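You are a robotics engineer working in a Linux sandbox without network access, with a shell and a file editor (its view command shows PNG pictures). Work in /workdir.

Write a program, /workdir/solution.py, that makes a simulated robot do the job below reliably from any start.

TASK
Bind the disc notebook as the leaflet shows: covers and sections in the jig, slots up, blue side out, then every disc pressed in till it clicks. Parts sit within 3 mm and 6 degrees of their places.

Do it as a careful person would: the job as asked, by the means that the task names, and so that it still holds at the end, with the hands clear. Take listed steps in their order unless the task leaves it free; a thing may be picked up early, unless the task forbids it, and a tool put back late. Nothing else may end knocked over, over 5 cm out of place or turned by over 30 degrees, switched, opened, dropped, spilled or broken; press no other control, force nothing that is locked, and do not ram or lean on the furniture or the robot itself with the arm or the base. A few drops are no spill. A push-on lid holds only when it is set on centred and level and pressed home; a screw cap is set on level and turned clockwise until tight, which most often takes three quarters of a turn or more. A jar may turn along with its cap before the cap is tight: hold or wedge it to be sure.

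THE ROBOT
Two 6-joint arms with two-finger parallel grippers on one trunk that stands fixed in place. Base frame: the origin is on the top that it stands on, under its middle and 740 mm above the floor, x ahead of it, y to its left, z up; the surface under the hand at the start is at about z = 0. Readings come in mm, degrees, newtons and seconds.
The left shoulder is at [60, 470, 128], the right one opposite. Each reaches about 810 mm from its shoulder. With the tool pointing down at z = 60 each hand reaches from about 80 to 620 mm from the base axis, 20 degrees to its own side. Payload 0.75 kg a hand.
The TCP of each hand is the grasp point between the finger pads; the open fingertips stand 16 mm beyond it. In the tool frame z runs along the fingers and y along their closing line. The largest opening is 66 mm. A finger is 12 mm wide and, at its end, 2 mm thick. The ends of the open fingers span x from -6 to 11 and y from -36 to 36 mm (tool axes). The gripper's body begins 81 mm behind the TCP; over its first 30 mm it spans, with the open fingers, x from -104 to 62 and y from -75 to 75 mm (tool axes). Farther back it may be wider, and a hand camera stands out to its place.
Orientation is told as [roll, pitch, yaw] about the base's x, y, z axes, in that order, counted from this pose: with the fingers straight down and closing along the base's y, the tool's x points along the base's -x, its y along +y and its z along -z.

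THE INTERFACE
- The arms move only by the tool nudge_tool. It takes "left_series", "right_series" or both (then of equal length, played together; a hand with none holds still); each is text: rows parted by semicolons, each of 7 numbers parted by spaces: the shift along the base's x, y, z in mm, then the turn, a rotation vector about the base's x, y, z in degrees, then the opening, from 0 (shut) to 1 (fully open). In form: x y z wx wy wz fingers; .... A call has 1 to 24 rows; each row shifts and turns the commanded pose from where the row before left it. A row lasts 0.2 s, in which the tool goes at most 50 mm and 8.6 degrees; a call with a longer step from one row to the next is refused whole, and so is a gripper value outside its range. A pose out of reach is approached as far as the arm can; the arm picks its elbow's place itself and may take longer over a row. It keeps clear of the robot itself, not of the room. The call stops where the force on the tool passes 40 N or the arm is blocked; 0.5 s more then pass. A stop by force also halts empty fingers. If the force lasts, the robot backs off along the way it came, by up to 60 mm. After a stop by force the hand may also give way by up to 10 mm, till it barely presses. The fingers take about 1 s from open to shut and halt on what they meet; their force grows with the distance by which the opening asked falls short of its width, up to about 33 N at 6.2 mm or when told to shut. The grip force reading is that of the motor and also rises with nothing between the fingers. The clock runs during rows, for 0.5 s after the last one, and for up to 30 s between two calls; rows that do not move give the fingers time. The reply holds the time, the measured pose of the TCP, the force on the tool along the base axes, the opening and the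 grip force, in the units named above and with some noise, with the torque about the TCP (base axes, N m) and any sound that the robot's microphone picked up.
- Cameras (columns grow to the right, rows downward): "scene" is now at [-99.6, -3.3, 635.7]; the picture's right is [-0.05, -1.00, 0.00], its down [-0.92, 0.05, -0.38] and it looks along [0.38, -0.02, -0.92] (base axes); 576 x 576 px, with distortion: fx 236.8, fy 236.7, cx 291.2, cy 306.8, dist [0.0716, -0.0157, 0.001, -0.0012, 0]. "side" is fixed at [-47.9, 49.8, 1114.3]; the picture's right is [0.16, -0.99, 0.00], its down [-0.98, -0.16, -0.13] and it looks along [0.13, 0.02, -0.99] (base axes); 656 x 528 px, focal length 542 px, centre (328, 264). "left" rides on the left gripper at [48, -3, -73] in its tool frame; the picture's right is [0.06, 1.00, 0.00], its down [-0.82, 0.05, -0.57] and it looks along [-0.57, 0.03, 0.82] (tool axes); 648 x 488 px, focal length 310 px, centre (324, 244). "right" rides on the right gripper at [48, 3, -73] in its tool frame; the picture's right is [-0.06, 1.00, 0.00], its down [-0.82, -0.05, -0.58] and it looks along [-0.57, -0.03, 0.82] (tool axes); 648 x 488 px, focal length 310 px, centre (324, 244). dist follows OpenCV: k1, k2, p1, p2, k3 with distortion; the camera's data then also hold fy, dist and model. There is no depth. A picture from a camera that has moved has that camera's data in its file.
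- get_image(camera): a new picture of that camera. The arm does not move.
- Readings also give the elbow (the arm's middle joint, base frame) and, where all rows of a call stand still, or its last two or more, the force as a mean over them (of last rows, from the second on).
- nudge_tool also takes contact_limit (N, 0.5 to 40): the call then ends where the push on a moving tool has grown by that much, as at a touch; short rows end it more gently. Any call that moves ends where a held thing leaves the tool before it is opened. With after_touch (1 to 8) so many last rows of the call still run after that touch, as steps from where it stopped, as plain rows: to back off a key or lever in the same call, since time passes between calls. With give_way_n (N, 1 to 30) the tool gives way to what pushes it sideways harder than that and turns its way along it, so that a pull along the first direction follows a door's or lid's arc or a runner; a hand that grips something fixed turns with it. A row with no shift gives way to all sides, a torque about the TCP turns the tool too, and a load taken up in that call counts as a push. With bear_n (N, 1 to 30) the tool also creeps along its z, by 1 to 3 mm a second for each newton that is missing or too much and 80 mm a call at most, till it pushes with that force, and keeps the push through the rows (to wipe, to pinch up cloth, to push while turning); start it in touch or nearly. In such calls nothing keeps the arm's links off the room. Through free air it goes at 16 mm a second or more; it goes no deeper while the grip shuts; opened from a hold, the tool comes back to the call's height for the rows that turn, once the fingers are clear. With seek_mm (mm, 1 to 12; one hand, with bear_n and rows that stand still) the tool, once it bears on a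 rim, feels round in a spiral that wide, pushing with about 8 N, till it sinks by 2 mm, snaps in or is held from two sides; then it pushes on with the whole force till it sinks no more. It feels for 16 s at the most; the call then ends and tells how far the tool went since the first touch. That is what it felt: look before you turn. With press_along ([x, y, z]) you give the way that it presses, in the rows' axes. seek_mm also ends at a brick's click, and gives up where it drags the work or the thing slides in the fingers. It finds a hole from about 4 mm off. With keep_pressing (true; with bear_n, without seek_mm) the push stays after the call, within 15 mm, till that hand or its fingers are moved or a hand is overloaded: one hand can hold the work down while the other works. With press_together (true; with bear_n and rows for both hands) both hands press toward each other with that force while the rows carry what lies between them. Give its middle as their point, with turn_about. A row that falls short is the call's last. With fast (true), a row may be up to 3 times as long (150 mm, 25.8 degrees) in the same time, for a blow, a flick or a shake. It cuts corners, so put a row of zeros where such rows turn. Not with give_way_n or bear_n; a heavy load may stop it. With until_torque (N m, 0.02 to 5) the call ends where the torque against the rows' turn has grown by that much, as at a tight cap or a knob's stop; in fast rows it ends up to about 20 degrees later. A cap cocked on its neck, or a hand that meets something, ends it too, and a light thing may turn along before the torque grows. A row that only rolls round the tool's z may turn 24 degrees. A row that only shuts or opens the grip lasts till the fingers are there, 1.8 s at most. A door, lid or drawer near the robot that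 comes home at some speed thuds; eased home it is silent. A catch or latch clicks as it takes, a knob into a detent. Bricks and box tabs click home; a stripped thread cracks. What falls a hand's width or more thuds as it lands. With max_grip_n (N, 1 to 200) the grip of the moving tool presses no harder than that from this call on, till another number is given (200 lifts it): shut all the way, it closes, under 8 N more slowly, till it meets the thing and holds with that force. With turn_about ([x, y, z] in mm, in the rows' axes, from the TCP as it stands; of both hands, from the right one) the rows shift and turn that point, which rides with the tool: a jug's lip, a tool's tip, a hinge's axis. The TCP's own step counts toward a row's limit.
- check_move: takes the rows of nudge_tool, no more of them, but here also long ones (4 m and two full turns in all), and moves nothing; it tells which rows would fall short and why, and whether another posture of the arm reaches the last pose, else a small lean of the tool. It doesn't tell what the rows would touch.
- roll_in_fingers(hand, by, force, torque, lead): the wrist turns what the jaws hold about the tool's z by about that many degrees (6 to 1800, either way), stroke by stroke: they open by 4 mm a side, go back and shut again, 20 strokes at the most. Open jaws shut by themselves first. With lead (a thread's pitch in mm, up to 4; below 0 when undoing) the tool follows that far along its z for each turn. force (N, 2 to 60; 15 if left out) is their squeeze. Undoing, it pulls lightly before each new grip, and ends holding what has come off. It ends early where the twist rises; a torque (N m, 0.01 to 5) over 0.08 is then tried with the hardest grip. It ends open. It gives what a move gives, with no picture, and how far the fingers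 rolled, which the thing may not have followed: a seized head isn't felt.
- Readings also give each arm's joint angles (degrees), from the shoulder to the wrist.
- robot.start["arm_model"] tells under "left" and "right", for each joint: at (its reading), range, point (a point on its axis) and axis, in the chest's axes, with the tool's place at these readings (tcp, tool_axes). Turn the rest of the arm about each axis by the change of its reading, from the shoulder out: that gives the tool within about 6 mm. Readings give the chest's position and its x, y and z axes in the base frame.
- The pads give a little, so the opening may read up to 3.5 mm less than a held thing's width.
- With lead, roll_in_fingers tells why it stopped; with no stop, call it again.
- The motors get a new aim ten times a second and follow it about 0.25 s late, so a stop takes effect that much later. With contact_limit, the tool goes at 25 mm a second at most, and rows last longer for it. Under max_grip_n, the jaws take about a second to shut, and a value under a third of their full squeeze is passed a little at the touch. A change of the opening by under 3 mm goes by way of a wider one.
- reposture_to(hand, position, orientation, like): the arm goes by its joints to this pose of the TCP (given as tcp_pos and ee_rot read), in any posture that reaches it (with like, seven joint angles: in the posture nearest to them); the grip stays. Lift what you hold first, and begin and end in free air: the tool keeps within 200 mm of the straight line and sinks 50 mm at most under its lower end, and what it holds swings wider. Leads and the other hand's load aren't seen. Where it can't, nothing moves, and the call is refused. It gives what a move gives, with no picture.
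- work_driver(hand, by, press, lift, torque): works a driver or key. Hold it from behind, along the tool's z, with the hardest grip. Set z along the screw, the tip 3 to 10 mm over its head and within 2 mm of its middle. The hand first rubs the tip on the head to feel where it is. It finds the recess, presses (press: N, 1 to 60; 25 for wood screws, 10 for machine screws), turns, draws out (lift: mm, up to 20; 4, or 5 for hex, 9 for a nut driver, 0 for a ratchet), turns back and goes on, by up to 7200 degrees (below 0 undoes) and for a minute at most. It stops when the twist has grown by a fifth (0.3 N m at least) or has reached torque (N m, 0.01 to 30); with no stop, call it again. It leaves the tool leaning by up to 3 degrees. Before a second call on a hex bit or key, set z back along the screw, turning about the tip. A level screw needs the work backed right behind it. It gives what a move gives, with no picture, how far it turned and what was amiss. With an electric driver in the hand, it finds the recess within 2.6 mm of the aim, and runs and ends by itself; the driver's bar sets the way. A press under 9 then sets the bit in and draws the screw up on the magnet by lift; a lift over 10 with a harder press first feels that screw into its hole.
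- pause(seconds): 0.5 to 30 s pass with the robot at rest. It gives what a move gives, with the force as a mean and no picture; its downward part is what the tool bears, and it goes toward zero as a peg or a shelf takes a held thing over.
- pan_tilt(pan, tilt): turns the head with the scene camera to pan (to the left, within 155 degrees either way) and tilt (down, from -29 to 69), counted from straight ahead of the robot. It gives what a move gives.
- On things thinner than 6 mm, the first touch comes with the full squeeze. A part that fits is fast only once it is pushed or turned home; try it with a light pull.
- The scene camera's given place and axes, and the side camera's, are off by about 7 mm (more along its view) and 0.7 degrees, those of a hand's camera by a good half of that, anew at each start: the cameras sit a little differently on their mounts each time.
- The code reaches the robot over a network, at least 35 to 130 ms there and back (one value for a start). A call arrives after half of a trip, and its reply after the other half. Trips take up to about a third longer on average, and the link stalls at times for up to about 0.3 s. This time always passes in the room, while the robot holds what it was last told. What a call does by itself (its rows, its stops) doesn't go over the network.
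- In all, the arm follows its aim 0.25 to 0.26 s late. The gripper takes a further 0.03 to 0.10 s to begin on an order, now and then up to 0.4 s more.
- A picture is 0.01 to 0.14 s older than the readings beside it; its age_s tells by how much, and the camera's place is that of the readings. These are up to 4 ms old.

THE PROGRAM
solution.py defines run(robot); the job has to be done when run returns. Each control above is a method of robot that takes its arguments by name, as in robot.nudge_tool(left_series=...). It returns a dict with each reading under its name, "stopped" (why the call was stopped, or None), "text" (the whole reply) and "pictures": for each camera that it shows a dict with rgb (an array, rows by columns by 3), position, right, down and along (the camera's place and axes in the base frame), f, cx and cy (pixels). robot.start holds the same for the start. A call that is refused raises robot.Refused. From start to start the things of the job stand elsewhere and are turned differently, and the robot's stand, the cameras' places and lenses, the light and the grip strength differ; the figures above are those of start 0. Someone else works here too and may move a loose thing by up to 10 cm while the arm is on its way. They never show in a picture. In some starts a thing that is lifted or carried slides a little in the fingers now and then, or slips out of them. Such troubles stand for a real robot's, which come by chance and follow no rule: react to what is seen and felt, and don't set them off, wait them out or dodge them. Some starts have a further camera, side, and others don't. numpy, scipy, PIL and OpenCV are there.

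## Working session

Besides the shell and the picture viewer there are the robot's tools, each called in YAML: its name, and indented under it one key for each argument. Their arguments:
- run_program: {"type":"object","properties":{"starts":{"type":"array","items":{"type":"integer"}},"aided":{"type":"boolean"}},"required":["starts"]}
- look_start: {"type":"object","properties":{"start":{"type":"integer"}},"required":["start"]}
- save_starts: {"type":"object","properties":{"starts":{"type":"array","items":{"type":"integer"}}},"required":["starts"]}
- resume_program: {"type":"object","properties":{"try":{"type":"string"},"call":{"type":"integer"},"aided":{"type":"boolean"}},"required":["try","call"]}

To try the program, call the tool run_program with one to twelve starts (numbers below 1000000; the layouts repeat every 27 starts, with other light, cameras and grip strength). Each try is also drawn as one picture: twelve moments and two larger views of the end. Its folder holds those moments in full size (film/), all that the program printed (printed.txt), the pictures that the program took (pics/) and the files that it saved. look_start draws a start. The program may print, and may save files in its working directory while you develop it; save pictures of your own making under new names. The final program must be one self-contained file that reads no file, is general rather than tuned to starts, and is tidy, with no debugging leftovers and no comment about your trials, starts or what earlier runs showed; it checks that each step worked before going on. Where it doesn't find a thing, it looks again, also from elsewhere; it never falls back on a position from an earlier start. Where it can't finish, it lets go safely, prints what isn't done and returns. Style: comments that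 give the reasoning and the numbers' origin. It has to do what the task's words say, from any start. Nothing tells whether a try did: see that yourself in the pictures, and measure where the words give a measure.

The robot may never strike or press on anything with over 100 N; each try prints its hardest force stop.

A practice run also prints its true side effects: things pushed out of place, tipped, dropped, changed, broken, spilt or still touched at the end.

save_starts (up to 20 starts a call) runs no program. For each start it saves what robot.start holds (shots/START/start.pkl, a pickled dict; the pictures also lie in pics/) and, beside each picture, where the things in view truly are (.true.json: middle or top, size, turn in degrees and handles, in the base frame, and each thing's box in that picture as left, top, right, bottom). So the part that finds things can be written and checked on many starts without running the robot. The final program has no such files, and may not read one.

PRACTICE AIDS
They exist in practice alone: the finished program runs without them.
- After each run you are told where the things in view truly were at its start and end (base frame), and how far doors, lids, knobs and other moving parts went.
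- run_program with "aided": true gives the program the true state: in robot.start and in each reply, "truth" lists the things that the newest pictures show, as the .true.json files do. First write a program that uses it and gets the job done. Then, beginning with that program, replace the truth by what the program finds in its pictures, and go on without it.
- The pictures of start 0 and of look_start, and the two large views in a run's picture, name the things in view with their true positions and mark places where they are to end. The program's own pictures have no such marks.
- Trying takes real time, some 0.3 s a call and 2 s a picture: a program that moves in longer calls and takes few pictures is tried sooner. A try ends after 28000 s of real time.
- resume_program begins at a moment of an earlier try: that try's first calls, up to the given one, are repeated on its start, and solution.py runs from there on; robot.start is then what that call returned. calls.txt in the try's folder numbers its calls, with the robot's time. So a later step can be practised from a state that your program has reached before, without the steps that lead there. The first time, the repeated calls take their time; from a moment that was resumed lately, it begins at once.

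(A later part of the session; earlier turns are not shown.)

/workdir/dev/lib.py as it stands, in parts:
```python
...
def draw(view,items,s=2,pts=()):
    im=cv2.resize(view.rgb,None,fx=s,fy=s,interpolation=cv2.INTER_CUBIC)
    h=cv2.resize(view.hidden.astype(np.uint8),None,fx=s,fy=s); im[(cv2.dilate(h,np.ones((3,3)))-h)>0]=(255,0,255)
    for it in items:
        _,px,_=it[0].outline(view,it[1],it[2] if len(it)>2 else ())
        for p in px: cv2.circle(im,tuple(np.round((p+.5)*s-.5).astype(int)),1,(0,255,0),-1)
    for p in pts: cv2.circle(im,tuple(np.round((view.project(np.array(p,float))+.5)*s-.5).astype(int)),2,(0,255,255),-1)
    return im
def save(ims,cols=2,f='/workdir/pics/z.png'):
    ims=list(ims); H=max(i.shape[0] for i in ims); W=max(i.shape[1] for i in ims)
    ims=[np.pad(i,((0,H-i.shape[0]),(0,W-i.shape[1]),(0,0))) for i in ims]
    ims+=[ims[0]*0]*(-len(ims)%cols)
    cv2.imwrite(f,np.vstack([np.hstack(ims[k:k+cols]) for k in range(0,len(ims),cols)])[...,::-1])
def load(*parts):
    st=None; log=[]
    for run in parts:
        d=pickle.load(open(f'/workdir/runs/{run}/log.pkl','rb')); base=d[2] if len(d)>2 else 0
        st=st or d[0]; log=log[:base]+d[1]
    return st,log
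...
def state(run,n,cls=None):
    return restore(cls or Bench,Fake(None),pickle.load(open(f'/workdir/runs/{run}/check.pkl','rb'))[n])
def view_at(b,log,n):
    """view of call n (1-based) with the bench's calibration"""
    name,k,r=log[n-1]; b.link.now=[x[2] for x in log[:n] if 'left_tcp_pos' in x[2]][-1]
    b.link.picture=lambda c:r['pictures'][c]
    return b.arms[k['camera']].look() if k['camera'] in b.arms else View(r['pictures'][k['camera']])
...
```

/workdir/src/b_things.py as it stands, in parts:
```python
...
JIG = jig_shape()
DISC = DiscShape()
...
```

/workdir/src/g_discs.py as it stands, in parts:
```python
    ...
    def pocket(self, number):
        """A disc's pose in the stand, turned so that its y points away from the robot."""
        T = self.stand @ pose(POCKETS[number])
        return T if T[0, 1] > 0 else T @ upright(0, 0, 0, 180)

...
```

run_program:
  starts: [12,9,22,14,7,13,20,1,2,3,4,5]
  aided: true

```text
start 12: the program ran to its end; ended at 854 s after 449 calls; force stops 0; side effects: none; picture: runs/020_start12/film.png
truly, at the start (base frame, mm): black back cover middle [149.0, -234.0, 62.0], turned 97.0 degrees; yellow leaf section middle [103.0, -239.0, 62.0], turned 97.0 degrees; white leaf section middle [13.0, -250.0, 62.0], turned 97.0 degrees; pink leaf section middle [192.0, -229.0, 62.0], turned 97.0 degrees; blue front cover middle [57.0, -245.0, 62.0], turned 97.0 degrees; binding disc middle [161.0, 242.0, 32.0], turned 89.0 degrees; binding disc middle [161.0, 282.0, 32.0], turned 89.0 degrees; binding disc middle [162.0, 322.0, 32.0], turned 89.0 degrees; binding disc middle [162.0, 362.0, 32.0], turned 89.0 degrees; binding disc middle [91.0, 263.0, 32.0], turned 89.0 degrees; binding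 disc middle [91.0, 303.0, 32.0], turned 89.0 degrees; binding disc middle [92.0, 343.0, 32.0], turned 89.0 degrees; disc stand middle [127.0, 302.0, 11.0], turned 89.0 degrees; sheet rack middle [103.0, -239.0, 21.0], turned 97.0 degrees
truly, at the end (base frame, mm): black back cover middle [84.0, 50.0, 62.0], turned 90.0 degrees; yellow leaf section middle [89.0, 50.0, 62.0], turned 90.0 degrees; white leaf section middle [96.0, 50.0, 62.0], turned 90.0 degrees; pink leaf section middle [102.0, 50.0, 62.0], turned 90.0 degrees; blue front cover middle [106.0, 50.0, 62.0], turned 90.0 degrees; binding disc middle [96.0, 125.0, 120.0], turned 90.0 degrees; binding disc middle [96.0, -25.0, 120.0], turned 90.0 degrees; binding disc middle [96.0, 25.0, 120.0], turned 90.0 degrees; binding disc middle [96.0, 75.0, 120.0], turned 90.0 degrees; binding disc middle [96.0, 0.0, 120.0], turned 90.0 degrees; binding disc middle [96.0, 50.0, 120.0], turned 90.0 degrees; binding disc middle [96.0, 100.0, 120.0], turned 90.0 degrees; disc stand middle [145.0, 292.0, 11.0], turned 87.0 degrees; sheet rack middle [101.0, -240.0, 21.0], turned 97.0 degrees
truly, parts that move: left clip turns from 0 (shut) to 100 (open) degrees: -0 at the start, -0 to -0 on the way, -0 at the end

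start 9: the program ran to its end; ended at 766 s after 402 calls; force stops 0; side effects: none; picture: runs/020_start9/film.png
truly, at the start (base frame, mm): black back cover middle [62.0, 260.0, 62.0], turned -95.0 degrees; yellow leaf section middle [108.0, 256.0, 62.0], turned -95.0 degrees; white leaf section middle [198.0, 249.0, 62.0], turned -95.0 degrees; pink leaf section middle [18.0, 264.0, 62.0], turned -95.0 degrees; blue front cover middle [154.0, 252.0, 62.0], turned -95.0 degrees; binding disc middle [158.0, -226.0, 32.0], turned -124.0 degrees; binding disc middle [135.0, -260.0, 32.0], turned -124.0 degrees; binding disc middle [113.0, -293.0, 32.0], turned -124.0 degrees; binding disc middle [91.0, -326.0, 32.0], turned -124.0 degrees; binding disc middle [205.0, -282.0, 32.0], turned -124.0 degrees; binding disc middle [183.0, -315.0, 32.0], turned -124.0 degrees; binding disc middle [160.0, -348.0, 32.0], turned -124.0 degrees; disc notebook leaflet middle [390.0, 74.0, 133.0], turned -79.0 degrees; disc stand middle [152.0, -295.0, 11.0], turned -124.0 degrees; sheet rack middle [108.0, 256.0, 21.0], turned -95.0 degrees; left clip middle [539.0, -403.0, 64.0], turned to -0.0 degrees (shut 0.0, open 100.0)
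truly, at the end (base frame, mm): black back cover middle [216.0, 0.0, 62.0], turned -90.0 degrees; yellow leaf section middle [211.0, 0.0, 62.0], turned -90.0 degrees; white leaf section middle [205.0, 0.0, 62.0], turned -90.0 degrees; pink leaf section middle [199.0, 0.0, 62.0], turned -90.0 degrees; blue front cover middle [193.0, 0.0, 62.0], turned -90.0 degrees; binding disc middle [159.0, -207.0, 32.0], turned -122.0 degrees; binding disc middle [205.0, 50.0, 120.0], turned -90.0 degrees; binding disc middle [215.0, -9.0, 115.0], turned -2.0 degrees; binding disc middle [95.0, -308.0, 32.0], turned -123.0 degrees; binding disc middle [205.0, 75.0, 120.0], turned -90.0 degrees; binding disc middle [205.0, 25.0, 120.0], turned -91.0 degrees; binding disc middle [165.0, -330.0, 32.0], turned -123.0 degrees; disc notebook leaflet middle [390.0, 74.0, 133.0], turned -79.0 degrees; sheet rack middle [108.0, 257.0, 21.0], turned -95.0 degrees; disc stand middle [158.0, -277.0, 11.0], turned -123.0 degrees; pen pot middle [560.0, 520.0, 49.0], turned -90.0 degrees
truly, parts that move: left clip turns from 0 (shut) to 100 (open) degrees: -0 at the start, -0 to -0 on the way, -0 at the end
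[402] STOP stopped in row 20 (right hand): the held thing left the tool; the commanded pose is now the measured one
Traceback (most recent call last):
  File "solution.py", line 1444, in press_disc
    arm.move(raised(self.seat(-140), 30) @ grip, raised(self.seat(notch), 24) @ grip, step=25)
    ~~~~~~~~^^^^^^^^^^^^^^^^^^^^^^^^^^^^^^^^^^^^^^^^^^^^^^^^^^^^^^^^^^^^^^^^^^^^^^^^^^^^^^^^^^
  File "solution.py", line 274, in move
    if not self.push(*goals, step=step):
           ~~~~~~~~~^^^^^^^^^^^^^^^^^^^
  File "solution.py", line 266, in push
    return self.send(aims + aims[-1:])
           ~~~~~~~~~^^^^^^^^^^^^^^^^^^
  File "solution.py", line 242, in send
    raise Slipped
<run_path>.Slipped

start 22: the program ran to its end; ended at 691 s after 383 calls; force stops 0; side effects: none; picture: runs/020_start22/film.png
truly, at the start (base frame, mm): black back cover middle [36.0, 262.0, 62.0], turned -101.0 degrees; yellow leaf section middle [81.0, 252.0, 62.0], turned -101.0 degrees; white leaf section middle [170.0, 235.0, 62.0], turned -101.0 degrees; pink leaf section middle [-7.0, 270.0, 62.0], turned -101.0 degrees; blue front cover middle [127.0, 243.0, 62.0], turned -101.0 degrees; binding disc middle [45.0, -227.0, 32.0], turned -93.0 degrees; binding disc middle [43.0, -267.0, 32.0], turned -93.0 degrees; binding disc middle [40.0, -307.0, 32.0], turned -93.0 degrees; binding disc middle [38.0, -347.0, 32.0], turned -93.0 degrees; binding disc middle [114.0, -251.0, 32.0], turned -93.0 degrees; binding disc middle [111.0, -291.0, 32.0], turned -93.0 degrees; binding disc middle [109.0, -331.0, 32.0], turned -93.0 degrees; disc notebook leaflet middle [374.0, -106.0, 133.0], turned -76.0 degrees; disc stand middle [75.0, -289.0, 11.0], turned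 -93.0 degrees; sheet rack middle [81.0, 252.0, 21.0], turned -101.0 degrees; left clip middle [490.0, -453.0, 64.0], turned to -0.0 degrees (shut 0.0, open 100.0)
truly, at the end (base frame, mm): black back cover middle [165.0, -49.0, 62.0], turned -90.0 degrees; yellow leaf section middle [161.0, -49.0, 62.0], turned -90.0 degrees; white leaf section middle [155.0, -49.0, 62.0], turned -90.0 degrees; pink leaf section middle [148.0, -49.0, 62.0], turned -90.0 degrees; blue front cover middle [144.0, -49.0, 62.0], turned -90.0 degrees; binding disc middle [9.0, -197.0, 32.0], turned -91.0 degrees; binding disc middle [155.0, 1.0, 120.0], turned -90.0 degrees; binding disc middle [155.0, -49.0, 120.0], turned -90.0 degrees; binding disc middle [6.0, -317.0, 32.0], turned -91.0 degrees; binding disc middle [154.0, 26.0, 120.0], turned -90.0 degrees; binding disc middle [155.0, -24.0, 120.0], turned -90.0 degrees; binding disc middle [76.0, -298.0, 32.0], turned -91.0 degrees; disc stand middle [43.0, -257.0, 11.0], turned -91.0 degrees; pen pot middle [510.0, 470.0, 49.0], turned -90.0 degrees; sheet rack middle [81.0, 252.0, 21.0], turned -101.0 degrees; disc notebook leaflet middle [374.0, -106.0, 133.0], turned -76.0 degrees
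truly, parts that move: left clip turns from 0 (shut) to 100 (open) degrees: -0 at the start, -0 to -0 on the way, -0 at the end
Traceback (most recent call last):
  File "solution.py", line 1536, in main
    b.bind_discs()
    ~~~~~~~~~~~~^^
  File "solution.py", line 1479, in bind_discs
    self.take_disc()
    ~~~~~~~~~~~~~~^^
  File "solution.py", line 1417, in take_disc
    grip = self.hover_over_disc(number)
  File "solution.py", line 1394, in hover_over_disc
    raise Unfinished('a disc was not found')
<run_path>.Unfinished: a disc was not found

start 14: the program ran to its end; ended at 770 s after 416 calls; force stops 0; side effects: none; picture: runs/020_start14/film.png
truly, at the start (base frame, mm): black back cover middle [120.0, 242.0, 62.0], turned -106.0 degrees; yellow leaf section middle [165.0, 229.0, 62.0], turned -106.0 degrees; white leaf section middle [251.0, 204.0, 62.0], turned -106.0 degrees; pink leaf section middle [78.0, 254.0, 62.0], turned -106.0 degrees; blue front cover middle [209.0, 217.0, 62.0], turned -106.0 degrees; binding disc middle [106.0, -242.0, 32.0], turned -106.0 degrees; binding disc middle [95.0, -281.0, 32.0], turned -106.0 degrees; binding disc middle [85.0, -319.0, 32.0], turned -106.0 degrees; binding disc middle [74.0, -358.0, 32.0], turned -106.0 degrees; binding disc middle [168.0, -280.0, 32.0], turned -106.0 degrees; binding disc middle [157.0, -319.0, 32.0], turned -106.0 degrees; binding disc middle [147.0, -357.0, 32.0], turned -106.0 degrees; disc notebook leaflet middle [466.0, -146.0, 133.0], turned -99.0 degrees; sheet rack middle [165.0, 229.0, 21.0], turned -106.0 degrees; disc stand middle [123.0, -309.0, 11.0], turned -106.0 degrees; left clip middle [540.0, -453.0, 64.0], turned to -0.0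 degrees (shut 0.0, open 100.0)
truly, at the end (base frame, mm): black back cover middle [216.0, -49.0, 62.0], turned -90.0 degrees; yellow leaf section middle [211.0, -49.0, 62.0], turned -90.0 degrees; white leaf section middle [204.0, -49.0, 62.0], turned -90.0 degrees; pink leaf section middle [198.0, -49.0, 62.0], turned -90.0 degrees; blue front cover middle [194.0, -49.0, 62.0], turned -90.0 degrees; binding disc middle [81.0, -193.0, 32.0], turned -101.0 degrees; binding disc middle [204.0, 1.0, 120.0], turned -90.0 degrees; binding disc middle [204.0, -49.0, 120.0], turned -90.0 degrees; binding disc middle [56.0, -310.0, 32.0], turned -101.0 degrees; binding disc middle [204.0, 26.0, 120.0], turned -90.0 degrees; binding disc middle [204.0, -24.0, 120.0], turned -90.0 degrees; binding disc middle [131.0, -305.0, 32.0], turned -101.0 degrees; disc stand middle [103.0, -258.0, 11.0], turned -101.0 degrees; sheet rack middle [164.0, 229.0, 21.0], turned -106.0 degrees; pen pot middle [560.0, 470.0, 49.0], turned -90.0 degrees; disc notebook leaflet middle [466.0, -146.0, 133.0], turned -99.0 degrees
truly, parts that move: left clip turns from 0 (shut) to 100 (open) degrees: -0 at the start, -0 to -0 on the way, -0 at the end
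Traceback (most recent call last):
  File "solution.py", line 1536, in main
    b.bind_discs()
    ~~~~~~~~~~~~^^
  File "solution.py", line 1479, in bind_discs
    self.take_disc()
    ~~~~~~~~~~~~~~^^
  File "solution.py", line 1417, in take_disc
    grip = self.hover_over_disc(number)
  File "solution.py", line 1394, in hover_over_disc
    raise Unfinished('a disc was not found')
<run_path>.Unfinished: a disc was not found

start 7: the program ran to its end; ended at 718 s after 380 calls; force stops 0; side effects: none; picture: runs/020_start7/film.png
truly, at the start (base frame, mm): black back cover middle [165.0, 210.0, 62.0], turned -92.0 degrees; yellow leaf section middle [211.0, 208.0, 62.0], turned -92.0 degrees; white leaf section middle [301.0, 206.0, 62.0], turned -92.0 degrees; pink leaf section middle [121.0, 211.0, 62.0], turned -92.0 degrees; blue front cover middle [257.0, 207.0, 62.0], turned -92.0 degrees; binding disc middle [24.0, -130.0, 32.0], turned -96.0 degrees; binding disc middle [20.0, -170.0, 32.0], turned -96.0 degrees; binding disc middle [16.0, -210.0, 32.0], turned -96.0 degrees; binding disc middle [12.0, -249.0, 32.0], turned -96.0 degrees; binding disc middle [92.0, -157.0, 32.0], turned -96.0 degrees; binding disc middle [88.0, -197.0, 32.0], turned -96.0 degrees; binding disc middle [83.0, -237.0, 32.0], turned -96.0 degrees; disc notebook leaflet middle [414.0, -153.0, 133.0], turned -99.0 degrees; sheet rack middle [211.0, 208.0, 21.0], turned -92.0 degrees; disc stand middle [52.0, -193.0, 11.0], turned -96.0 degrees; pen pot middle [560.0, 470.0, 49.0], turned -90.0 degrees
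truly, at the end (base frame, mm): black back cover middle [216.0, -49.0, 62.0], turned -90.0 degrees; yellow leaf section middle [211.0, -49.0, 62.0], turned -90.0 degrees; white leaf section middle [204.0, -49.0, 62.0], turned -90.0 degrees; pink leaf section middle [198.0, -49.0, 62.0], turned -90.0 degrees; blue front cover middle [194.0, -49.0, 62.0], turned -90.0 degrees; binding disc middle [24.0, -135.0, 32.0], turned -96.0 degrees; binding disc middle [204.0, 1.0, 120.0], turned -90.0 degrees; binding disc middle [204.0, -49.0, 120.0], turned -90.0 degrees; binding disc middle [10.0, -254.0, 32.0], turned -96.0 degrees; binding disc middle [204.0, 26.0, 120.0], turned -90.0 degrees; binding disc middle [204.0, -24.0, 120.0], turned -90.0 degrees; binding disc middle [83.0, -242.0, 32.0], turned -96.0 degrees; disc stand middle [51.0, -198.0, 11.0], turned -96.0 degrees; sheet rack middle [211.0, 208.0, 21.0], turned -92.0 degrees; pen pot middle [560.0, 470.0, 49.0], turned -90.0 degrees; disc notebook leaflet middle [414.0, -153.0, 133.0], turned -99.0 degrees
truly, parts that move: left clip turns from 0 (shut) to 100 (open) degrees: -0 at the start, -0 to -0 on the way, -0 at the end
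Traceback (most recent call last):
  File "solution.py", line 1536, in main
    b.bind_discs()
    ~~~~~~~~~~~~^^
  File "solution.py", line 1479, in bind_discs
    self.take_disc()
    ~~~~~~~~~~~~~~^^
  File "solution.py", line 1417, in take_disc
    grip = self.hover_over_disc(number)
  File "solution.py", line 1394, in hover_over_disc
    raise Unfinished('a disc was not found')
<run_path>.Unfinished: a disc was not found

start 13: the program ran to its end; ended at 787 s after 416 calls; force stops 0; side effects: none; picture: runs/020_start13/film.png
truly, at the start (base frame, mm): black back cover middle [94.0, 230.0, 62.0], turned -79.0 degrees; yellow leaf section middle [139.0, 238.0, 62.0], turned -79.0 degrees; white leaf section middle [228.0, 255.0, 62.0], turned -79.0 degrees; pink leaf section middle [51.0, 222.0, 62.0], turned -79.0 degrees; blue front cover middle [185.0, 247.0, 62.0], turned -79.0 degrees; binding disc middle [37.0, -128.0, 32.0], turned -97.0 degrees; binding disc middle [32.0, -168.0, 32.0], turned -97.0 degrees; binding disc middle [27.0, -207.0, 32.0], turned -97.0 degrees; binding disc middle [23.0, -247.0, 32.0], turned -97.0 degrees; binding disc middle [104.0, -156.0, 32.0], turned -97.0 degrees; binding disc middle [99.0, -196.0, 32.0], turned -97.0 degrees; binding disc middle [94.0, -236.0, 32.0], turned -97.0 degrees; disc notebook leaflet middle [449.0, 36.0, 133.0], turned -71.0 degrees; sheet rack middle [139.0, 238.0, 21.0], turned -79.0 degrees; disc stand middle [63.0, -191.0, 11.0], turned -97.0 degrees; left clip middle [540.0, -453.0, 64.0], turned to -0.0 degrees (shut 0.0, open 100.0)
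truly, at the end (base frame, mm): black back cover middle [217.0, -50.0, 62.0], turned -90.0 degrees; yellow leaf section middle [210.0, -49.0, 62.0], turned -90.0 degrees; white leaf section middle [204.0, -50.0, 62.0], turned -90.0 degrees; pink leaf section middle [198.0, -50.0, 62.0], turned -90.0 degrees; blue front cover middle [194.0, -50.0, 62.0], turned -90.0 degrees; binding disc middle [33.0, -137.0, 32.0], turned -97.0 degrees; binding disc middle [204.0, 0.0, 120.0], turned -90.0 degrees; binding disc middle [204.0, -50.0, 120.0], turned -90.0 degrees; binding disc middle [21.0, -256.0, 32.0], turned -96.0 degrees; binding disc middle [204.0, 25.0, 120.0], turned -90.0 degrees; binding disc middle [204.0, -25.0, 120.0], turned -90.0 degrees; binding disc middle [94.0, -244.0, 32.0], turned -96.0 degrees; disc stand middle [63.0, -200.0, 11.0], turned -96.0 degrees; sheet rack middle [139.0, 238.0, 21.0], turned -79.0 degrees; pen pot middle [560.0, 470.0, 49.0], turned -90.0 degrees
truly, parts that move: left clip turns from 0 (shut) to 100 (open) degrees: -0 at the start, -0 to -0 on the way, -0 at the end
Traceback (most recent call last):
  File "solution.py", line 1536, in main
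    b.bind_discs()
    ~~~~~~~~~~~~^^
  File "solution.py", line 1479, in bind_discs
    self.take_disc()
    ~~~~~~~~~~~~~~^^
  File "solution.py", line 1417, in take_disc
    grip = self.hover_over_disc(number)
  File "solution.py", line 1394, in hover_over_disc
    raise Unfinished('a disc was not found')
<run_path>.Unfinished: a disc was not found

start 20: the program ran to its end; ended at 710 s after 386 calls; force stops 0; side effects: none; picture: runs/020_start20/film.png
truly, at the start (base frame, mm): black back cover middle [112.0, 244.0, 62.0], turned -88.0 degrees; yellow leaf section middle [158.0, 245.0, 62.0], turned -88.0 degrees; white leaf section middle [248.0, 248.0, 62.0], turned -88.0 degrees; pink leaf section middle [68.0, 242.0, 62.0], turned -88.0 degrees; blue front cover middle [204.0, 247.0, 62.0], turned -88.0 degrees; binding disc middle [20.0, -122.0, 32.0], turned -90.0 degrees; binding disc middle [21.0, -162.0, 32.0], turned -90.0 degrees; binding disc middle [21.0, -202.0, 32.0], turned -90.0 degrees; binding disc middle [21.0, -242.0, 32.0], turned -90.0 degrees; binding disc middle [90.0, -141.0, 32.0], turned -90.0 degrees; binding disc middle [91.0, -181.0, 32.0], turned -90.0 degrees; binding disc middle [91.0, -221.0, 32.0], turned -90.0 degrees; disc notebook leaflet middle [408.0, -107.0, 133.0], turned -80.0 degrees; sheet rack middle [158.0, 245.0, 21.0], turned -88.0 degrees; pen pot middle [560.0, 470.0, 49.0], turned -90.0 degrees; disc stand middle [54.0, -181.0, 11.0], turned -90.0 degrees
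truly, at the end (base frame, mm): black back cover middle [216.0, -50.0, 62.0], turned -90.0 degrees; yellow leaf section middle [211.0, -50.0, 62.0], turned -90.0 degrees; white leaf section middle [205.0, -49.0, 62.0], turned -90.0 degrees; pink leaf section middle [198.0, -50.0, 62.0], turned -90.0 degrees; blue front cover middle [194.0, -50.0, 62.0], turned -90.0 degrees; binding disc middle [20.0, -128.0, 32.0], turned -90.0 degrees; binding disc middle [206.0, 1.0, 120.0], turned -91.0 degrees; binding disc middle [205.0, -49.0, 120.0], turned -90.0 degrees; binding disc middle [21.0, -248.0, 32.0], turned -90.0 degrees; binding disc middle [206.0, 26.0, 120.0], turned -91.0 degrees; binding disc middle [206.0, -24.0, 120.0], turned -90.0 degrees; binding disc middle [91.0, -228.0, 32.0], turned -90.0 degrees; disc stand middle [54.0, -188.0, 11.0], turned -90.0 degrees; sheet rack middle [157.0, 245.0, 21.0], turned -88.0 degrees; disc notebook leaflet middle [408.0, -107.0, 133.0], turned -80.0 degrees; pen pot middle [560.0, 470.0, 49.0], turned -90.0 degrees
truly, parts that move: left clip turns from 0 (shut) to 100 (open) degrees: -0 at the start, -0 to -0 on the way, -0 at the end
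Traceback (most recent call last):
  File "solution.py", line 1536, in main
    b.bind_discs()
    ~~~~~~~~~~~~^^
  File "solution.py", line 1479, in bind_discs
    self.take_disc()
    ~~~~~~~~~~~~~~^^
  File "solution.py", line 1417, in take_disc
    grip = self.hover_over_disc(number)
  File "solution.py", line 1394, in hover_over_disc
    raise Unfinished('a disc was not found')
<run_path>.Unfinished: a disc was not found

start 1: the program ran to its end; ended at 778 s after 433 calls; force stops 0; side effects: none; picture: runs/020_start1/film.png
truly, at the start (base frame, mm): black back cover middle [41.0, 176.0, 62.0], turned -61.0 degrees; yellow leaf section middle [82.0, 198.0, 62.0], turned -61.0 degrees; white leaf section middle [161.0, 241.0, 62.0], turned -61.0 degrees; pink leaf section middle [3.0, 156.0, 62.0], turned -61.0 degrees; blue front cover middle [123.0, 221.0, 62.0], turned -61.0 degrees; binding disc middle [241.0, -262.0, 32.0], turned -108.0 degrees; binding disc middle [229.0, -300.0, 32.0], turned -108.0 degrees; binding disc middle [216.0, -338.0, 32.0], turned -108.0 degrees; binding disc middle [204.0, -376.0, 32.0], turned -108.0 degrees; binding disc middle [301.0, -302.0, 32.0], turned -108.0 degrees; binding disc middle [289.0, -340.0, 32.0], turned -108.0 degrees; binding disc middle [277.0, -378.0, 32.0], turned -108.0 degrees; pen pot middle [510.0, 470.0, 49.0], turned -90.0 degrees; left clip middle [489.0, -453.0, 64.0], turned to -0.0 degrees (shut 0.0, open 100.0); box lid middle [510.0, -550.0, 78.0], turned -78.0 degrees; disc stand middle [255.0, -329.0, 11.0], turned -108.0 degrees
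truly, at the end (base frame, mm): black back cover middle [167.0, -50.0, 62.0], turned -90.0 degrees; yellow leaf section middle [161.0, -50.0, 62.0], turned -90.0 degrees; white leaf section middle [155.0, -50.0, 62.0], turned -90.0 degrees; pink leaf section middle [148.0, -50.0, 62.0], turned -90.0 degrees; blue front cover middle [144.0, -50.0, 62.0], turned -90.0 degrees; binding disc middle [155.0, 25.0, 120.0], turned -90.0 degrees; binding disc middle [155.0, -25.0, 120.0], turned -90.0 degrees; binding disc middle [154.0, -75.0, 120.0], turned -90.0 degrees; binding disc middle [154.0, -100.0, 120.0], turned -90.0 degrees; binding disc middle [154.0, -125.0, 120.0], turned -90.0 degrees; binding disc middle [155.0, 0.0, 120.0], turned -90.0 degrees; binding disc middle [155.0, -50.0, 120.0], turned -90.0 degrees; disc stand middle [258.0, -339.0, 11.0], turned -106.0 degrees; left clip middle [489.0, -453.0, 64.0], turned to -0.0 degrees (shut 0.0, open 100.0); box lid middle [510.0, -550.0, 78.0], turned -78.0 degrees; pen pot middle [510.0, 470.0, 49.0], turned -90.0 degrees
truly, parts that move: left clip turns from 0 (shut) to 100 (open) degrees: -0 at the start, -0 to -0 on the way, -0 at the end

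start 2: the program ran to its end; ended at 527 s after 278 calls; force stops 0; side effects: db disc4 is still touched; picture: runs/020_start2/film.png
truly, at the start (base frame, mm): black back cover middle [101.0, 256.0, 62.0], turned -75.0 degrees; yellow leaf section middle [146.0, 268.0, 62.0], turned -75.0 degrees; white leaf section middle [233.0, 291.0, 62.0], turned -75.0 degrees; pink leaf section middle [59.0, 245.0, 62.0], turned -75.0 degrees; blue front cover middle [190.0, 280.0, 62.0], turned -75.0 degrees; binding disc middle [65.0, -226.0, 32.0], turned -96.0 degrees; binding disc middle [61.0, -265.0, 32.0], turned -96.0 degrees; binding disc middle [56.0, -305.0, 32.0], turned -96.0 degrees; binding disc middle [52.0, -345.0, 32.0], turned -96.0 degrees; binding disc middle [132.0, -253.0, 32.0], turned -96.0 degrees; binding disc middle [128.0, -293.0, 32.0], turned -96.0 degrees; binding disc middle [124.0, -333.0, 32.0], turned -96.0 degrees; disc notebook leaflet middle [422.0, 38.0, 133.0], turned -93.0 degrees; sheet rack middle [146.0, 268.0, 21.0], turned -75.0 degrees; left clip middle [490.0, -403.0, 64.0], turned to -0.0 degrees (shut 0.0, open 100.0); disc stand middle [92.0, -289.0, 11.0], turned -96.0 degrees
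truly, at the end (base frame, mm): black back cover middle [167.0, 0.0, 62.0], turned -90.0 degrees; yellow leaf section middle [161.0, 0.0, 62.0], turned -90.0 degrees; white leaf section middle [155.0, 0.0, 62.0], turned -90.0 degrees; pink leaf section middle [149.0, 0.0, 62.0], turned -90.0 degrees; blue front cover middle [145.0, 0.0, 62.0], turned -90.0 degrees; binding disc middle [53.0, -195.0, 32.0], turned -93.0 degrees; binding disc middle [51.0, -235.0, 32.0], turned -93.0 degrees; binding disc middle [48.0, -275.0, 32.0], turned -93.0 degrees; binding disc middle [44.0, -315.0, 32.0], turned -94.0 degrees; binding disc middle [157.0, 74.0, 124.0], turned -90.0 degrees; binding disc middle [118.0, -259.0, 32.0], turned -94.0 degrees; binding disc middle [116.0, -299.0, 32.0], turned -94.0 degrees; sheet rack middle [146.0, 268.0, 21.0], turned -75.0 degrees; disc notebook leaflet middle [422.0, 38.0, 133.0], turned -93.0 degrees; pen pot middle [510.0, 520.0, 49.0], turned -90.0 degrees; disc stand middle [83.0, -257.0, 11.0], turned -94.0 degrees
truly, parts that move: left clip turns from 0 (shut) to 100 (open) degrees: -0 at the start, -0 to -0 on the way, -0 at the end
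Traceback (most recent call last):
  File "solution.py", line 1536, in main
    b.bind_discs()
    ~~~~~~~~~~~~^^
  File "solution.py", line 1480, in bind_discs
    self.press_disc(notch)
    ~~~~~~~~~~~~~~~^^^^^^^
  File "solution.py", line 1448, in press_disc
    arm.settle(raised(self.seat(notch), 20) @ grip, 1.0)
    ~~~~~~~~~~^^^^^^^^^^^^^^^^^^^^^^^^^^^^^^^^^^^^^^^^^^
  File "solution.py", line 296, in settle
    raise Blocked(f'something held the {self.side} hand back')
<run_path>.Blocked: something held the right hand back

start 3: the program ran to its end; ended at 858 s after 456 calls; force stops 0; side effects: none; picture: runs/020_start3/film.png
truly, at the start (base frame, mm): black back cover middle [149.0, 211.0, 62.0], turned -67.0 degrees; yellow leaf section middle [191.0, 229.0, 62.0], turned -67.0 degrees; white leaf section middle [275.0, 264.0, 62.0], turned -67.0 degrees; pink leaf section middle [108.0, 194.0, 62.0], turned -67.0 degrees; blue front cover middle [234.0, 247.0, 62.0], turned -67.0 degrees; binding disc middle [45.0, -199.0, 32.0], turned -72.0 degrees; binding disc middle [57.0, -237.0, 32.0], turned -72.0 degrees; binding disc middle [70.0, -275.0, 32.0], turned -72.0 degrees; binding disc middle [82.0, -313.0, 32.0], turned -72.0 degrees; binding disc middle [118.0, -196.0, 32.0], turned -72.0 degrees; binding disc middle [130.0, -234.0, 32.0], turned -72.0 degrees; binding disc middle [143.0, -272.0, 32.0], turned -72.0 degrees; disc notebook leaflet middle [393.0, -125.0, 133.0], turned -97.0 degrees; sheet rack middle [191.0, 229.0, 21.0], turned -67.0 degrees; disc stand middle [96.0, -245.0, 11.0], turned -72.0 degrees; left clip middle [539.0, -453.0, 64.0], turned to -0.0 degrees (shut 0.0, open 100.0)
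truly, at the end (base frame, mm): black back cover middle [216.0, -50.0, 62.0], turned -90.0 degrees; yellow leaf section middle [212.0, -50.0, 62.0], turned -90.0 degrees; white leaf section middle [206.0, -50.0, 62.0], turned -90.0 degrees; pink leaf section middle [199.0, -50.0, 62.0], turned -90.0 degrees; blue front cover middle [194.0, -50.0, 62.0], turned -90.0 degrees; binding disc middle [205.0, 25.0, 120.0], turned -90.0 degrees; binding disc middle [206.0, -25.0, 120.0], turned -90.0 degrees; binding disc middle [206.0, -75.0, 120.0], turned -90.0 degrees; binding disc middle [206.0, -100.0, 120.0], turned -90.0 degrees; binding disc middle [206.0, -125.0, 120.0], turned -90.0 degrees; binding disc middle [205.0, 0.0, 120.0], turned -90.0 degrees; binding disc middle [206.0, -50.0, 120.0], turned -90.0 degrees; left clip middle [539.0, -453.0, 64.0], turned to -0.0 degrees (shut 0.0, open 100.0); sheet rack middle [191.0, 229.0, 21.0], turned -67.0 degrees; disc stand middle [98.0, -247.0, 11.0], turned -74.0 degrees; box lid middle [560.0, -550.0, 78.0], turned -78.0 degrees
truly, parts that move: left clip turns from 0 (shut) to 100 (open) degrees: -0 at the start, -0 to -0 on the way, -0 at the end

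start 4: the program ran to its end; ended at 90 s after 63 calls; force stops 0; side effects: none; picture: runs/020_start4/film.png
truly, at the start (base frame, mm): black back cover middle [77.0, 164.0, 62.0], turned -58.0 degrees; yellow leaf section middle [116.0, 189.0, 62.0], turned -58.0 degrees; white leaf section middle [193.0, 236.0, 62.0], turned -58.0 degrees; pink leaf section middle [40.0, 141.0, 62.0], turned -58.0 degrees; blue front cover middle [156.0, 213.0, 62.0], turned -58.0 degrees; binding disc middle [134.0, -246.0, 32.0], turned -99.0 degrees; binding disc middle [128.0, -286.0, 32.0], turned -99.0 degrees; binding disc middle [122.0, -325.0, 32.0], turned -99.0 degrees; binding disc middle [116.0, -365.0, 32.0], turned -99.0 degrees; binding disc middle [201.0, -276.0, 32.0], turned -99.0 degrees; binding disc middle [195.0, -316.0, 32.0], turned -99.0 degrees; binding disc middle [189.0, -355.0, 32.0], turned -99.0 degrees; disc notebook leaflet middle [454.0, -97.0, 133.0], turned -84.0 degrees; sheet rack middle [116.0, 189.0, 21.0], turned -58.0 degrees; disc stand middle [159.0, -310.0, 11.0], turned -99.0 degrees; left clip middle [539.0, -453.0, 64.0], turned to -0.0 degrees (shut 0.0, open 100.0)
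truly, at the end (base frame, mm): black back cover middle [96.0, 130.0, 54.0], turned -58.0 degrees; yellow leaf section middle [116.0, 188.0, 62.0], turned -58.0 degrees; white leaf section middle [193.0, 236.0, 62.0], turned -58.0 degrees; pink leaf section middle [40.0, 141.0, 62.0], turned -58.0 degrees; blue front cover middle [156.0, 213.0, 62.0], turned -58.0 degrees; binding disc middle [134.0, -246.0, 32.0], turned -99.0 degrees; binding disc middle [128.0, -286.0, 32.0], turned -99.0 degrees; binding disc middle [122.0, -325.0, 32.0], turned -99.0 degrees; binding disc middle [116.0, -365.0, 32.0], turned -99.0 degrees; binding disc middle [201.0, -276.0, 32.0], turned -99.0 degrees; binding disc middle [195.0, -316.0, 32.0], turned -99.0 degrees; binding disc middle [189.0, -355.0, 32.0], turned -99.0 degrees; disc stand middle [159.0, -310.0, 11.0], turned -99.0 degrees; sheet rack middle [116.0, 189.0, 21.0], turned -58.0 degrees; disc notebook leaflet middle [454.0, -97.0, 133.0], turned -84.0 degrees
truly, parts that move: left clip turns from 0 (shut) to 100 (open) degrees: -0 at the start, -0 to -0 on the way, -0 at the end
[63] STOP stopped in row 7 (left hand): the held thing left the tool; the commanded pose is now the measured one
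Traceback (most recent call last):
  File "solution.py", line 1217, in insert_sheet
    arm.move(above @ pose((along, 0, 0)) @ grip, above @ grip, step=25)
    ~~~~~~~~^^^^^^^^^^^^^^^^^^^^^^^^^^^^^^^^^^^^^^^^^^^^^^^^^^^^^^^^^^^
  File "solution.py", line 274, in move
    if not self.push(*goals, step=step):
           ~~~~~~~~~^^^^^^^^^^^^^^^^^^^
  File "solution.py", line 266, in push
    return self.send(aims + aims[-1:])
           ~~~~~~~~~^^^^^^^^^^^^^^^^^^
  File "solution.py", line 242, in send
    raise Slipped
<run_path>.Slipped

start 5: the program ran to its end; ended at 715 s after 353 calls; force stops 0; side effects: db disc0 is still touched; db disc0 does not stay where it was left; picture: runs/020_start5/film.png
truly, at the start (base frame, mm): black back cover middle [99.0, 255.0, 62.0], turned -77.0 degrees; yellow leaf section middle [144.0, 265.0, 62.0], turned -77.0 degrees; white leaf section middle [232.0, 285.0, 62.0], turned -77.0 degrees; pink leaf section middle [56.0, 246.0, 62.0], turned -77.0 degrees; blue front cover middle [190.0, 275.0, 62.0], turned -77.0 degrees; binding disc middle [-25.0, -210.0, 32.0], turned -58.0 degrees; binding disc middle [-4.0, -244.0, 32.0], turned -58.0 degrees; binding disc middle [17.0, -278.0, 32.0], turned -58.0 degrees; binding disc middle [38.0, -312.0, 32.0], turned -58.0 degrees; binding disc middle [45.0, -190.0, 32.0], turned -58.0 degrees; binding disc middle [66.0, -224.0, 32.0], turned -58.0 degrees; binding disc middle [87.0, -258.0, 32.0], turned -58.0 degrees; disc notebook leaflet middle [407.0, 18.0, 133.0], turned -91.0 degrees; sheet rack middle [144.0, 265.0, 21.0], turned -77.0 degrees; left clip middle [490.0, -403.0, 64.0], turned to -0.0 degrees (shut 0.0, open 100.0); pen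 pot middle [510.0, 520.0, 49.0], turned -90.0 degrees
truly, at the end (base frame, mm): black back cover middle [165.0, 0.0, 62.0], turned -90.0 degrees; yellow leaf section middle [161.0, 0.0, 62.0], turned -90.0 degrees; white leaf section middle [155.0, 0.0, 62.0], turned -90.0 degrees; pink leaf section middle [149.0, 0.0, 62.0], turned -90.0 degrees; blue front cover middle [144.0, 0.0, 62.0], turned -90.0 degrees; binding disc middle [156.0, 63.0, 123.0], turned 93.0 degrees; binding disc middle [-4.0, -245.0, 32.0], turned -58.0 degrees; binding disc middle [18.0, -279.0, 32.0], turned -58.0 degrees; binding disc middle [39.0, -313.0, 32.0], turned -58.0 degrees; binding disc middle [45.0, -191.0, 32.0], turned -58.0 degrees; binding disc middle [66.0, -224.0, 32.0], turned -58.0 degrees; binding disc middle [88.0, -258.0, 32.0], turned -58.0 degrees; sheet rack middle [144.0, 265.0, 21.0], turned -77.0 degrees; disc notebook leaflet middle [407.0, 18.0, 133.0], turned -91.0 degrees; pen pot middle [510.0, 520.0, 49.0], turned -90.0 degrees; disc stand middle [36.0, -244.0, 11.0], turned -58.0 degrees
truly, parts that move: left clip turns from 0 (shut) to 100 (open) degrees: -0 at the start, -0 to -0 on the way, -0 at the end
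[353] STOP stopped in row 8 (right hand): the held thing left the tool; the commanded pose is now the measured one
Traceback (most recent call last):
  File "solution.py", line 1472, in press_disc
    arm.move(raised(goal, 20), step=6)
    ~~~~~~~~^^^^^^^^^^^^^^^^^^^^^^^^^^
  File "solution.py", line 274, in move
    if not self.push(*goals, step=step):
           ~~~~~~~~~^^^^^^^^^^^^^^^^^^^
  File "solution.py", line 266, in push
    return self.send(aims + aims[-1:])
           ~~~~~~~~~^^^^^^^^^^^^^^^^^^
  File "solution.py", line 242, in send
    raise Slipped
<run_path>.Slipped
```

```bash
cd /workdir && ls runs/020_start7 | head -20; tail -n 45 runs/020_start7/notes.txt | cut -c1-170
```

```text
calls.txt
check.pkl
film
film.png
log.pkl
notes.txt
pics
printed.txt
solution.py
[303] disc 5 [ 1.07 -1.65 -0.89 -1.83  0.24  0.52] 0.58 0.97
[304] grip angle 0 268.63
[309] last look [-0.35 -0.72  0.00 -1.49  0.18 -0.21] 0.43 1.0
[312] taken [-0.26 -0.87 -1.48  0.12 -0.11 -0.12] 4.0
[316] held [ 3.19  0.00 10.57] pack [-0.10  0.50] 1.07
[322] over [ 0.68  0.15 15.72]
[323] TEXT heard: snap
[323] press [0.11 0.87 2.95] [1.2, 1.4, 16.2]
[327] CHECKPOINT disc 3 wall 598 sim 618.4
[329] stand [  50.00 -200.20] -96.6 0.94
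[331] stand [  50.20 -199.60] -95.9 0.95
[331] disc 2 [ 2.19 -1.12  0.12 -1.23  0.13  0.28] 0.54 0.97
[332] grip angle 0 257.12
[336] last look [-0.26 -0.50 -0.26  2.07 -0.20 -0.74] 0.85 0.9
[339] taken [-0.16 -0.53 -1.24 -0.06  0.21  0.01] 4.0
[344] held [ 1.94  0.00 13.14] pack [0.10 0.40] 1.06
[350] over [-0.24 -0.10 14.08]
[351] TEXT heard: snap
[351] press [-0.88  0.31  1.91] [-0.4, -1.5, 15.8]
[355] CHECKPOINT disc 4 wall 649 sim 673.2
[357] stand [  52.20 -199.60] -99.4 0.55
[359] seek stand [  55.00 -190.60] -94.9 0.97
[362] stand [  54.00 -199.60] -98.9 0.54
[364] seek stand [  55.00 -190.60] -94.9 0.97
[367] stand [  47.40 -203.00] -92.8 0.54
[369] seek stand [  55.00 -190.60] -94.9 0.97
[372] stand [  48.00 -201.60] -94.1 0.54
[374] seek stand [  55.00 -190.60] -94.9 0.97
[377] stand [  49.00 -202.60] -93.4 0.54
[379] seek stand [  55.00 -190.60] -94.9 0.97
Traceback (most recent call last):
  File "solution.py", line 1518, in run
    try: main(r)
         ~~~~^^^
  File "solution.py", line 1536, in main
    b.bind_discs()
    ~~~~~~~~~~~~^^
  File "solution.py", line 1479, in bind_discs
    self.take_disc()
    ~~~~~~~~~~~~~~^^
  File "solution.py", line 1417, in take_disc
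    grip = self.hover_over_disc(number)
  File "solution.py", line 1394, in hover_over_disc
    raise Unfinished('a disc was not found')
<run_path>.Unfinished: a disc was not found
```

```bash
cd /workdir && for s in 2 5; do echo "== $s"; awk '/CHECKPOINT centred/{f=1} f' runs/020_start$s/notes.txt | grep -v "^  \|Trace" | cut -c1-170 | head -70; done
```

```text
== 2
[247] CHECKPOINT centred wall 484 sim 458.5
[251] stand [  85.60 -288.00] -97.4 0.69
[253] stand [  85.00 -286.40] -98.0 0.71
[253] disc 4 [ 0.45 -1.90 -0.52 -0.25  0.04  0.59] 0.68 0.84
[254] grip angle 0 225.89
[258] last look [-0.13 -0.53 -0.04  0.96 -0.12  0.22] 0.72 0.78
[261] taken [ 0.37 -1.11 -0.45  0.07 -0.30 -0.23] 4.0
[262] slid [-12.00  36.00   0.00] [ 0.80 -2.41 -0.50 -0.29 -0.48 -0.02] [1.8, -7.3, 2.3]
[267] held [6.61 0.00 9.46] pack [1.10 0.30] 1.13
[272] over [ 0.12 -0.15 13.93]
[273] press [-0.18 -0.15  4.95] [0.9, 10.7, 9.1]
[274] press [-0.43 -0.23  4.66] [1.2, 6.8, 12.5]
<run_path>.Blocked: something held the right hand back
== 5
[325] CHECKPOINT centred wall 610 sim 658.3
[329] stand [  36.60 -242.40] -58.0 0.94
[331] stand [  35.00 -241.40] -58.3 0.97
[331] disc 0 [ 1.98 -1.93 -0.51 -0.14 -0.08 -0.81] 0.56 0.78
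[332] grip angle 0 272.79
[336] last look [ 0.13 -1.22 -0.09 -2.25 -1.35 -1.28] 0.6 0.67
[339] taken [-0.62 -1.40  0.83 -0.21 -0.20 -0.08] 3.9
[345] held None pack [0.60 2.10] 0.98
[351] over [ 1.49  1.75 18.83]
[352] press [ 5.84  3.10 14.11] [2.5, 9.7, 19.4]
[353] STOP stopped in row 8 (right hand): the held thing left the tool; the commanded pose is now the measured one
<run_path>.Slipped
```

```bash
cd /workdir && grep -v "^  \|Trace" runs/020_start5/notes.txt | cut -c1-190 | awk 'NR<=24 || /post|pack|CHECK|held up|in hand|seated/' | head -90; cat > /tmp/v.py <<'EOF'
exec(open('/workdir/dev/lib.py').read())
ims=[]
st,log=load('020_start7'); b=state('020_start7',355)
v=view_at(b,log,357); ims.append(draw(v,[(DISC,b.pocket(n)) for n in b.pockets],1))
st,log=load('020_start5'); b=state('020_start5',325)
v=view_at(b,log,345); ims.append(draw(v,[(JIG,b.jig)],1))
v=view_at(b,log,336); ims.append(draw(v,[],1))
st,log=load('020_start2'); b=state('020_start2',247)
v=view_at(b,log,267); ims.append(draw(v,[(JIG,b.jig)],1))
save(ims)
EOF
python3 /tmp/v.py
```

```text
[8] mount 0.99
[10] sight 0.89
[12] sight 0.9
[14] sight 0.87
[16] sight 0.85
[18] sight 0.85
[20] sight 0.87
[20] jig [162.83   6.75] 90.77 [0.28 0.34 0.56 0.42 0.30 0.17] [ 0.95  0.36  0.38 -6.48 -0.18  0.97] [-0.28 -0.89 -0.12 -0.60  0.25 -0.06]
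[26] mount 1.0
[28] sight 0.84
[30] sight 0.78
[32] sight 0.84
[34] sight 0.79
[36] sight 0.85
[38] sight 0.85
[40] sight 0.78
[42] sight 0.75
[44] sight 0.87
[44] jig [153.84   2.26] 89.93 [0.22 0.28 0.70 0.72 0.31 0.23 0.27 0.40 0.45 0.57 0.54 0.18 0.42 0.73 0.18] [ 0.05 -0.45  0.48  1.47 -1.37 -3.47] [-0.75 -0.16 -0.48 -0.11  0.60 -0.17]
[45] CHECKPOINT calibrated wall 96 sim 72.0
[49] rack [144.56 268.58 111.98] 102.55 0.6
[49] black [-0.85  2.69  0.29 -1.11 -0.39  0.05] 0.71 1.0
[49] front 1.0 1.0
[51] post [ 1.03 -3.63 -2.08 -0.16  0.66  0.01] 0.7
[64] in hand [-0.60 -0.08  1.31 -0.33  0.03 -0.00] 0.77
[70] in hand [ 0.80 -1.12 -0.25 -0.43 -0.14  0.20] 0.81
[78] seated -0.15 -6.77 109.97 0.86
[78] CHECKPOINT black wall 161 sim 125.9
[92] in hand [-4.81  1.37  0.31 -0.84 -0.43  0.58] 0.91
[98] in hand [ 0.06  0.94  0.49 -0.11  0.59  0.37] 0.89
[118] seated 0.05 -5.76 110.54 0.78
[118] CHECKPOINT yellow wall 233 sim 202.6
[132] in hand [-0.94  0.92 -0.36 -0.72 -0.31  0.57] 0.99
[139] in hand [-0.38  0.84  0.23 -0.50  0.22  0.47] 0.96
[162] seated -0.18 1.88 112.98 0.79
[162] CHECKPOINT white wall 319 sim 290.4
[176] in hand [-2.21  0.66  1.74 -0.24  0.18  0.41] 0.99
[182] in hand [ 0.50  0.53 -0.31  0.04 -0.04  0.48] 0.92
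[202] seated 0.1 2.59 113.73 0.76
[202] CHECKPOINT pink wall 395 sim 367.2
[216] in hand [-3.53  0.02 11.88  0.81 -3.47  0.42] 0.68
[222] in hand [-0.01  0.13  6.75 -1.47 -1.90  0.99] 0.53
[238] seated 0.03 2.06 115.41 0.78
[257] seated -0.14 1.85 115.6 0.79
[279] seated -0.08 1.56 115.57 0.78
[302] seated -0.02 1.12 115.37 0.79
[323] seated -0.01 0.95 110.43 0.79
[323] CHECKPOINT blue wall 607 sim 655.8
[325] pack 0.1 0.97
[325] CHECKPOINT centred wall 610 sim 658.3
[345] held None pack [0.60 2.10] 0.98
```

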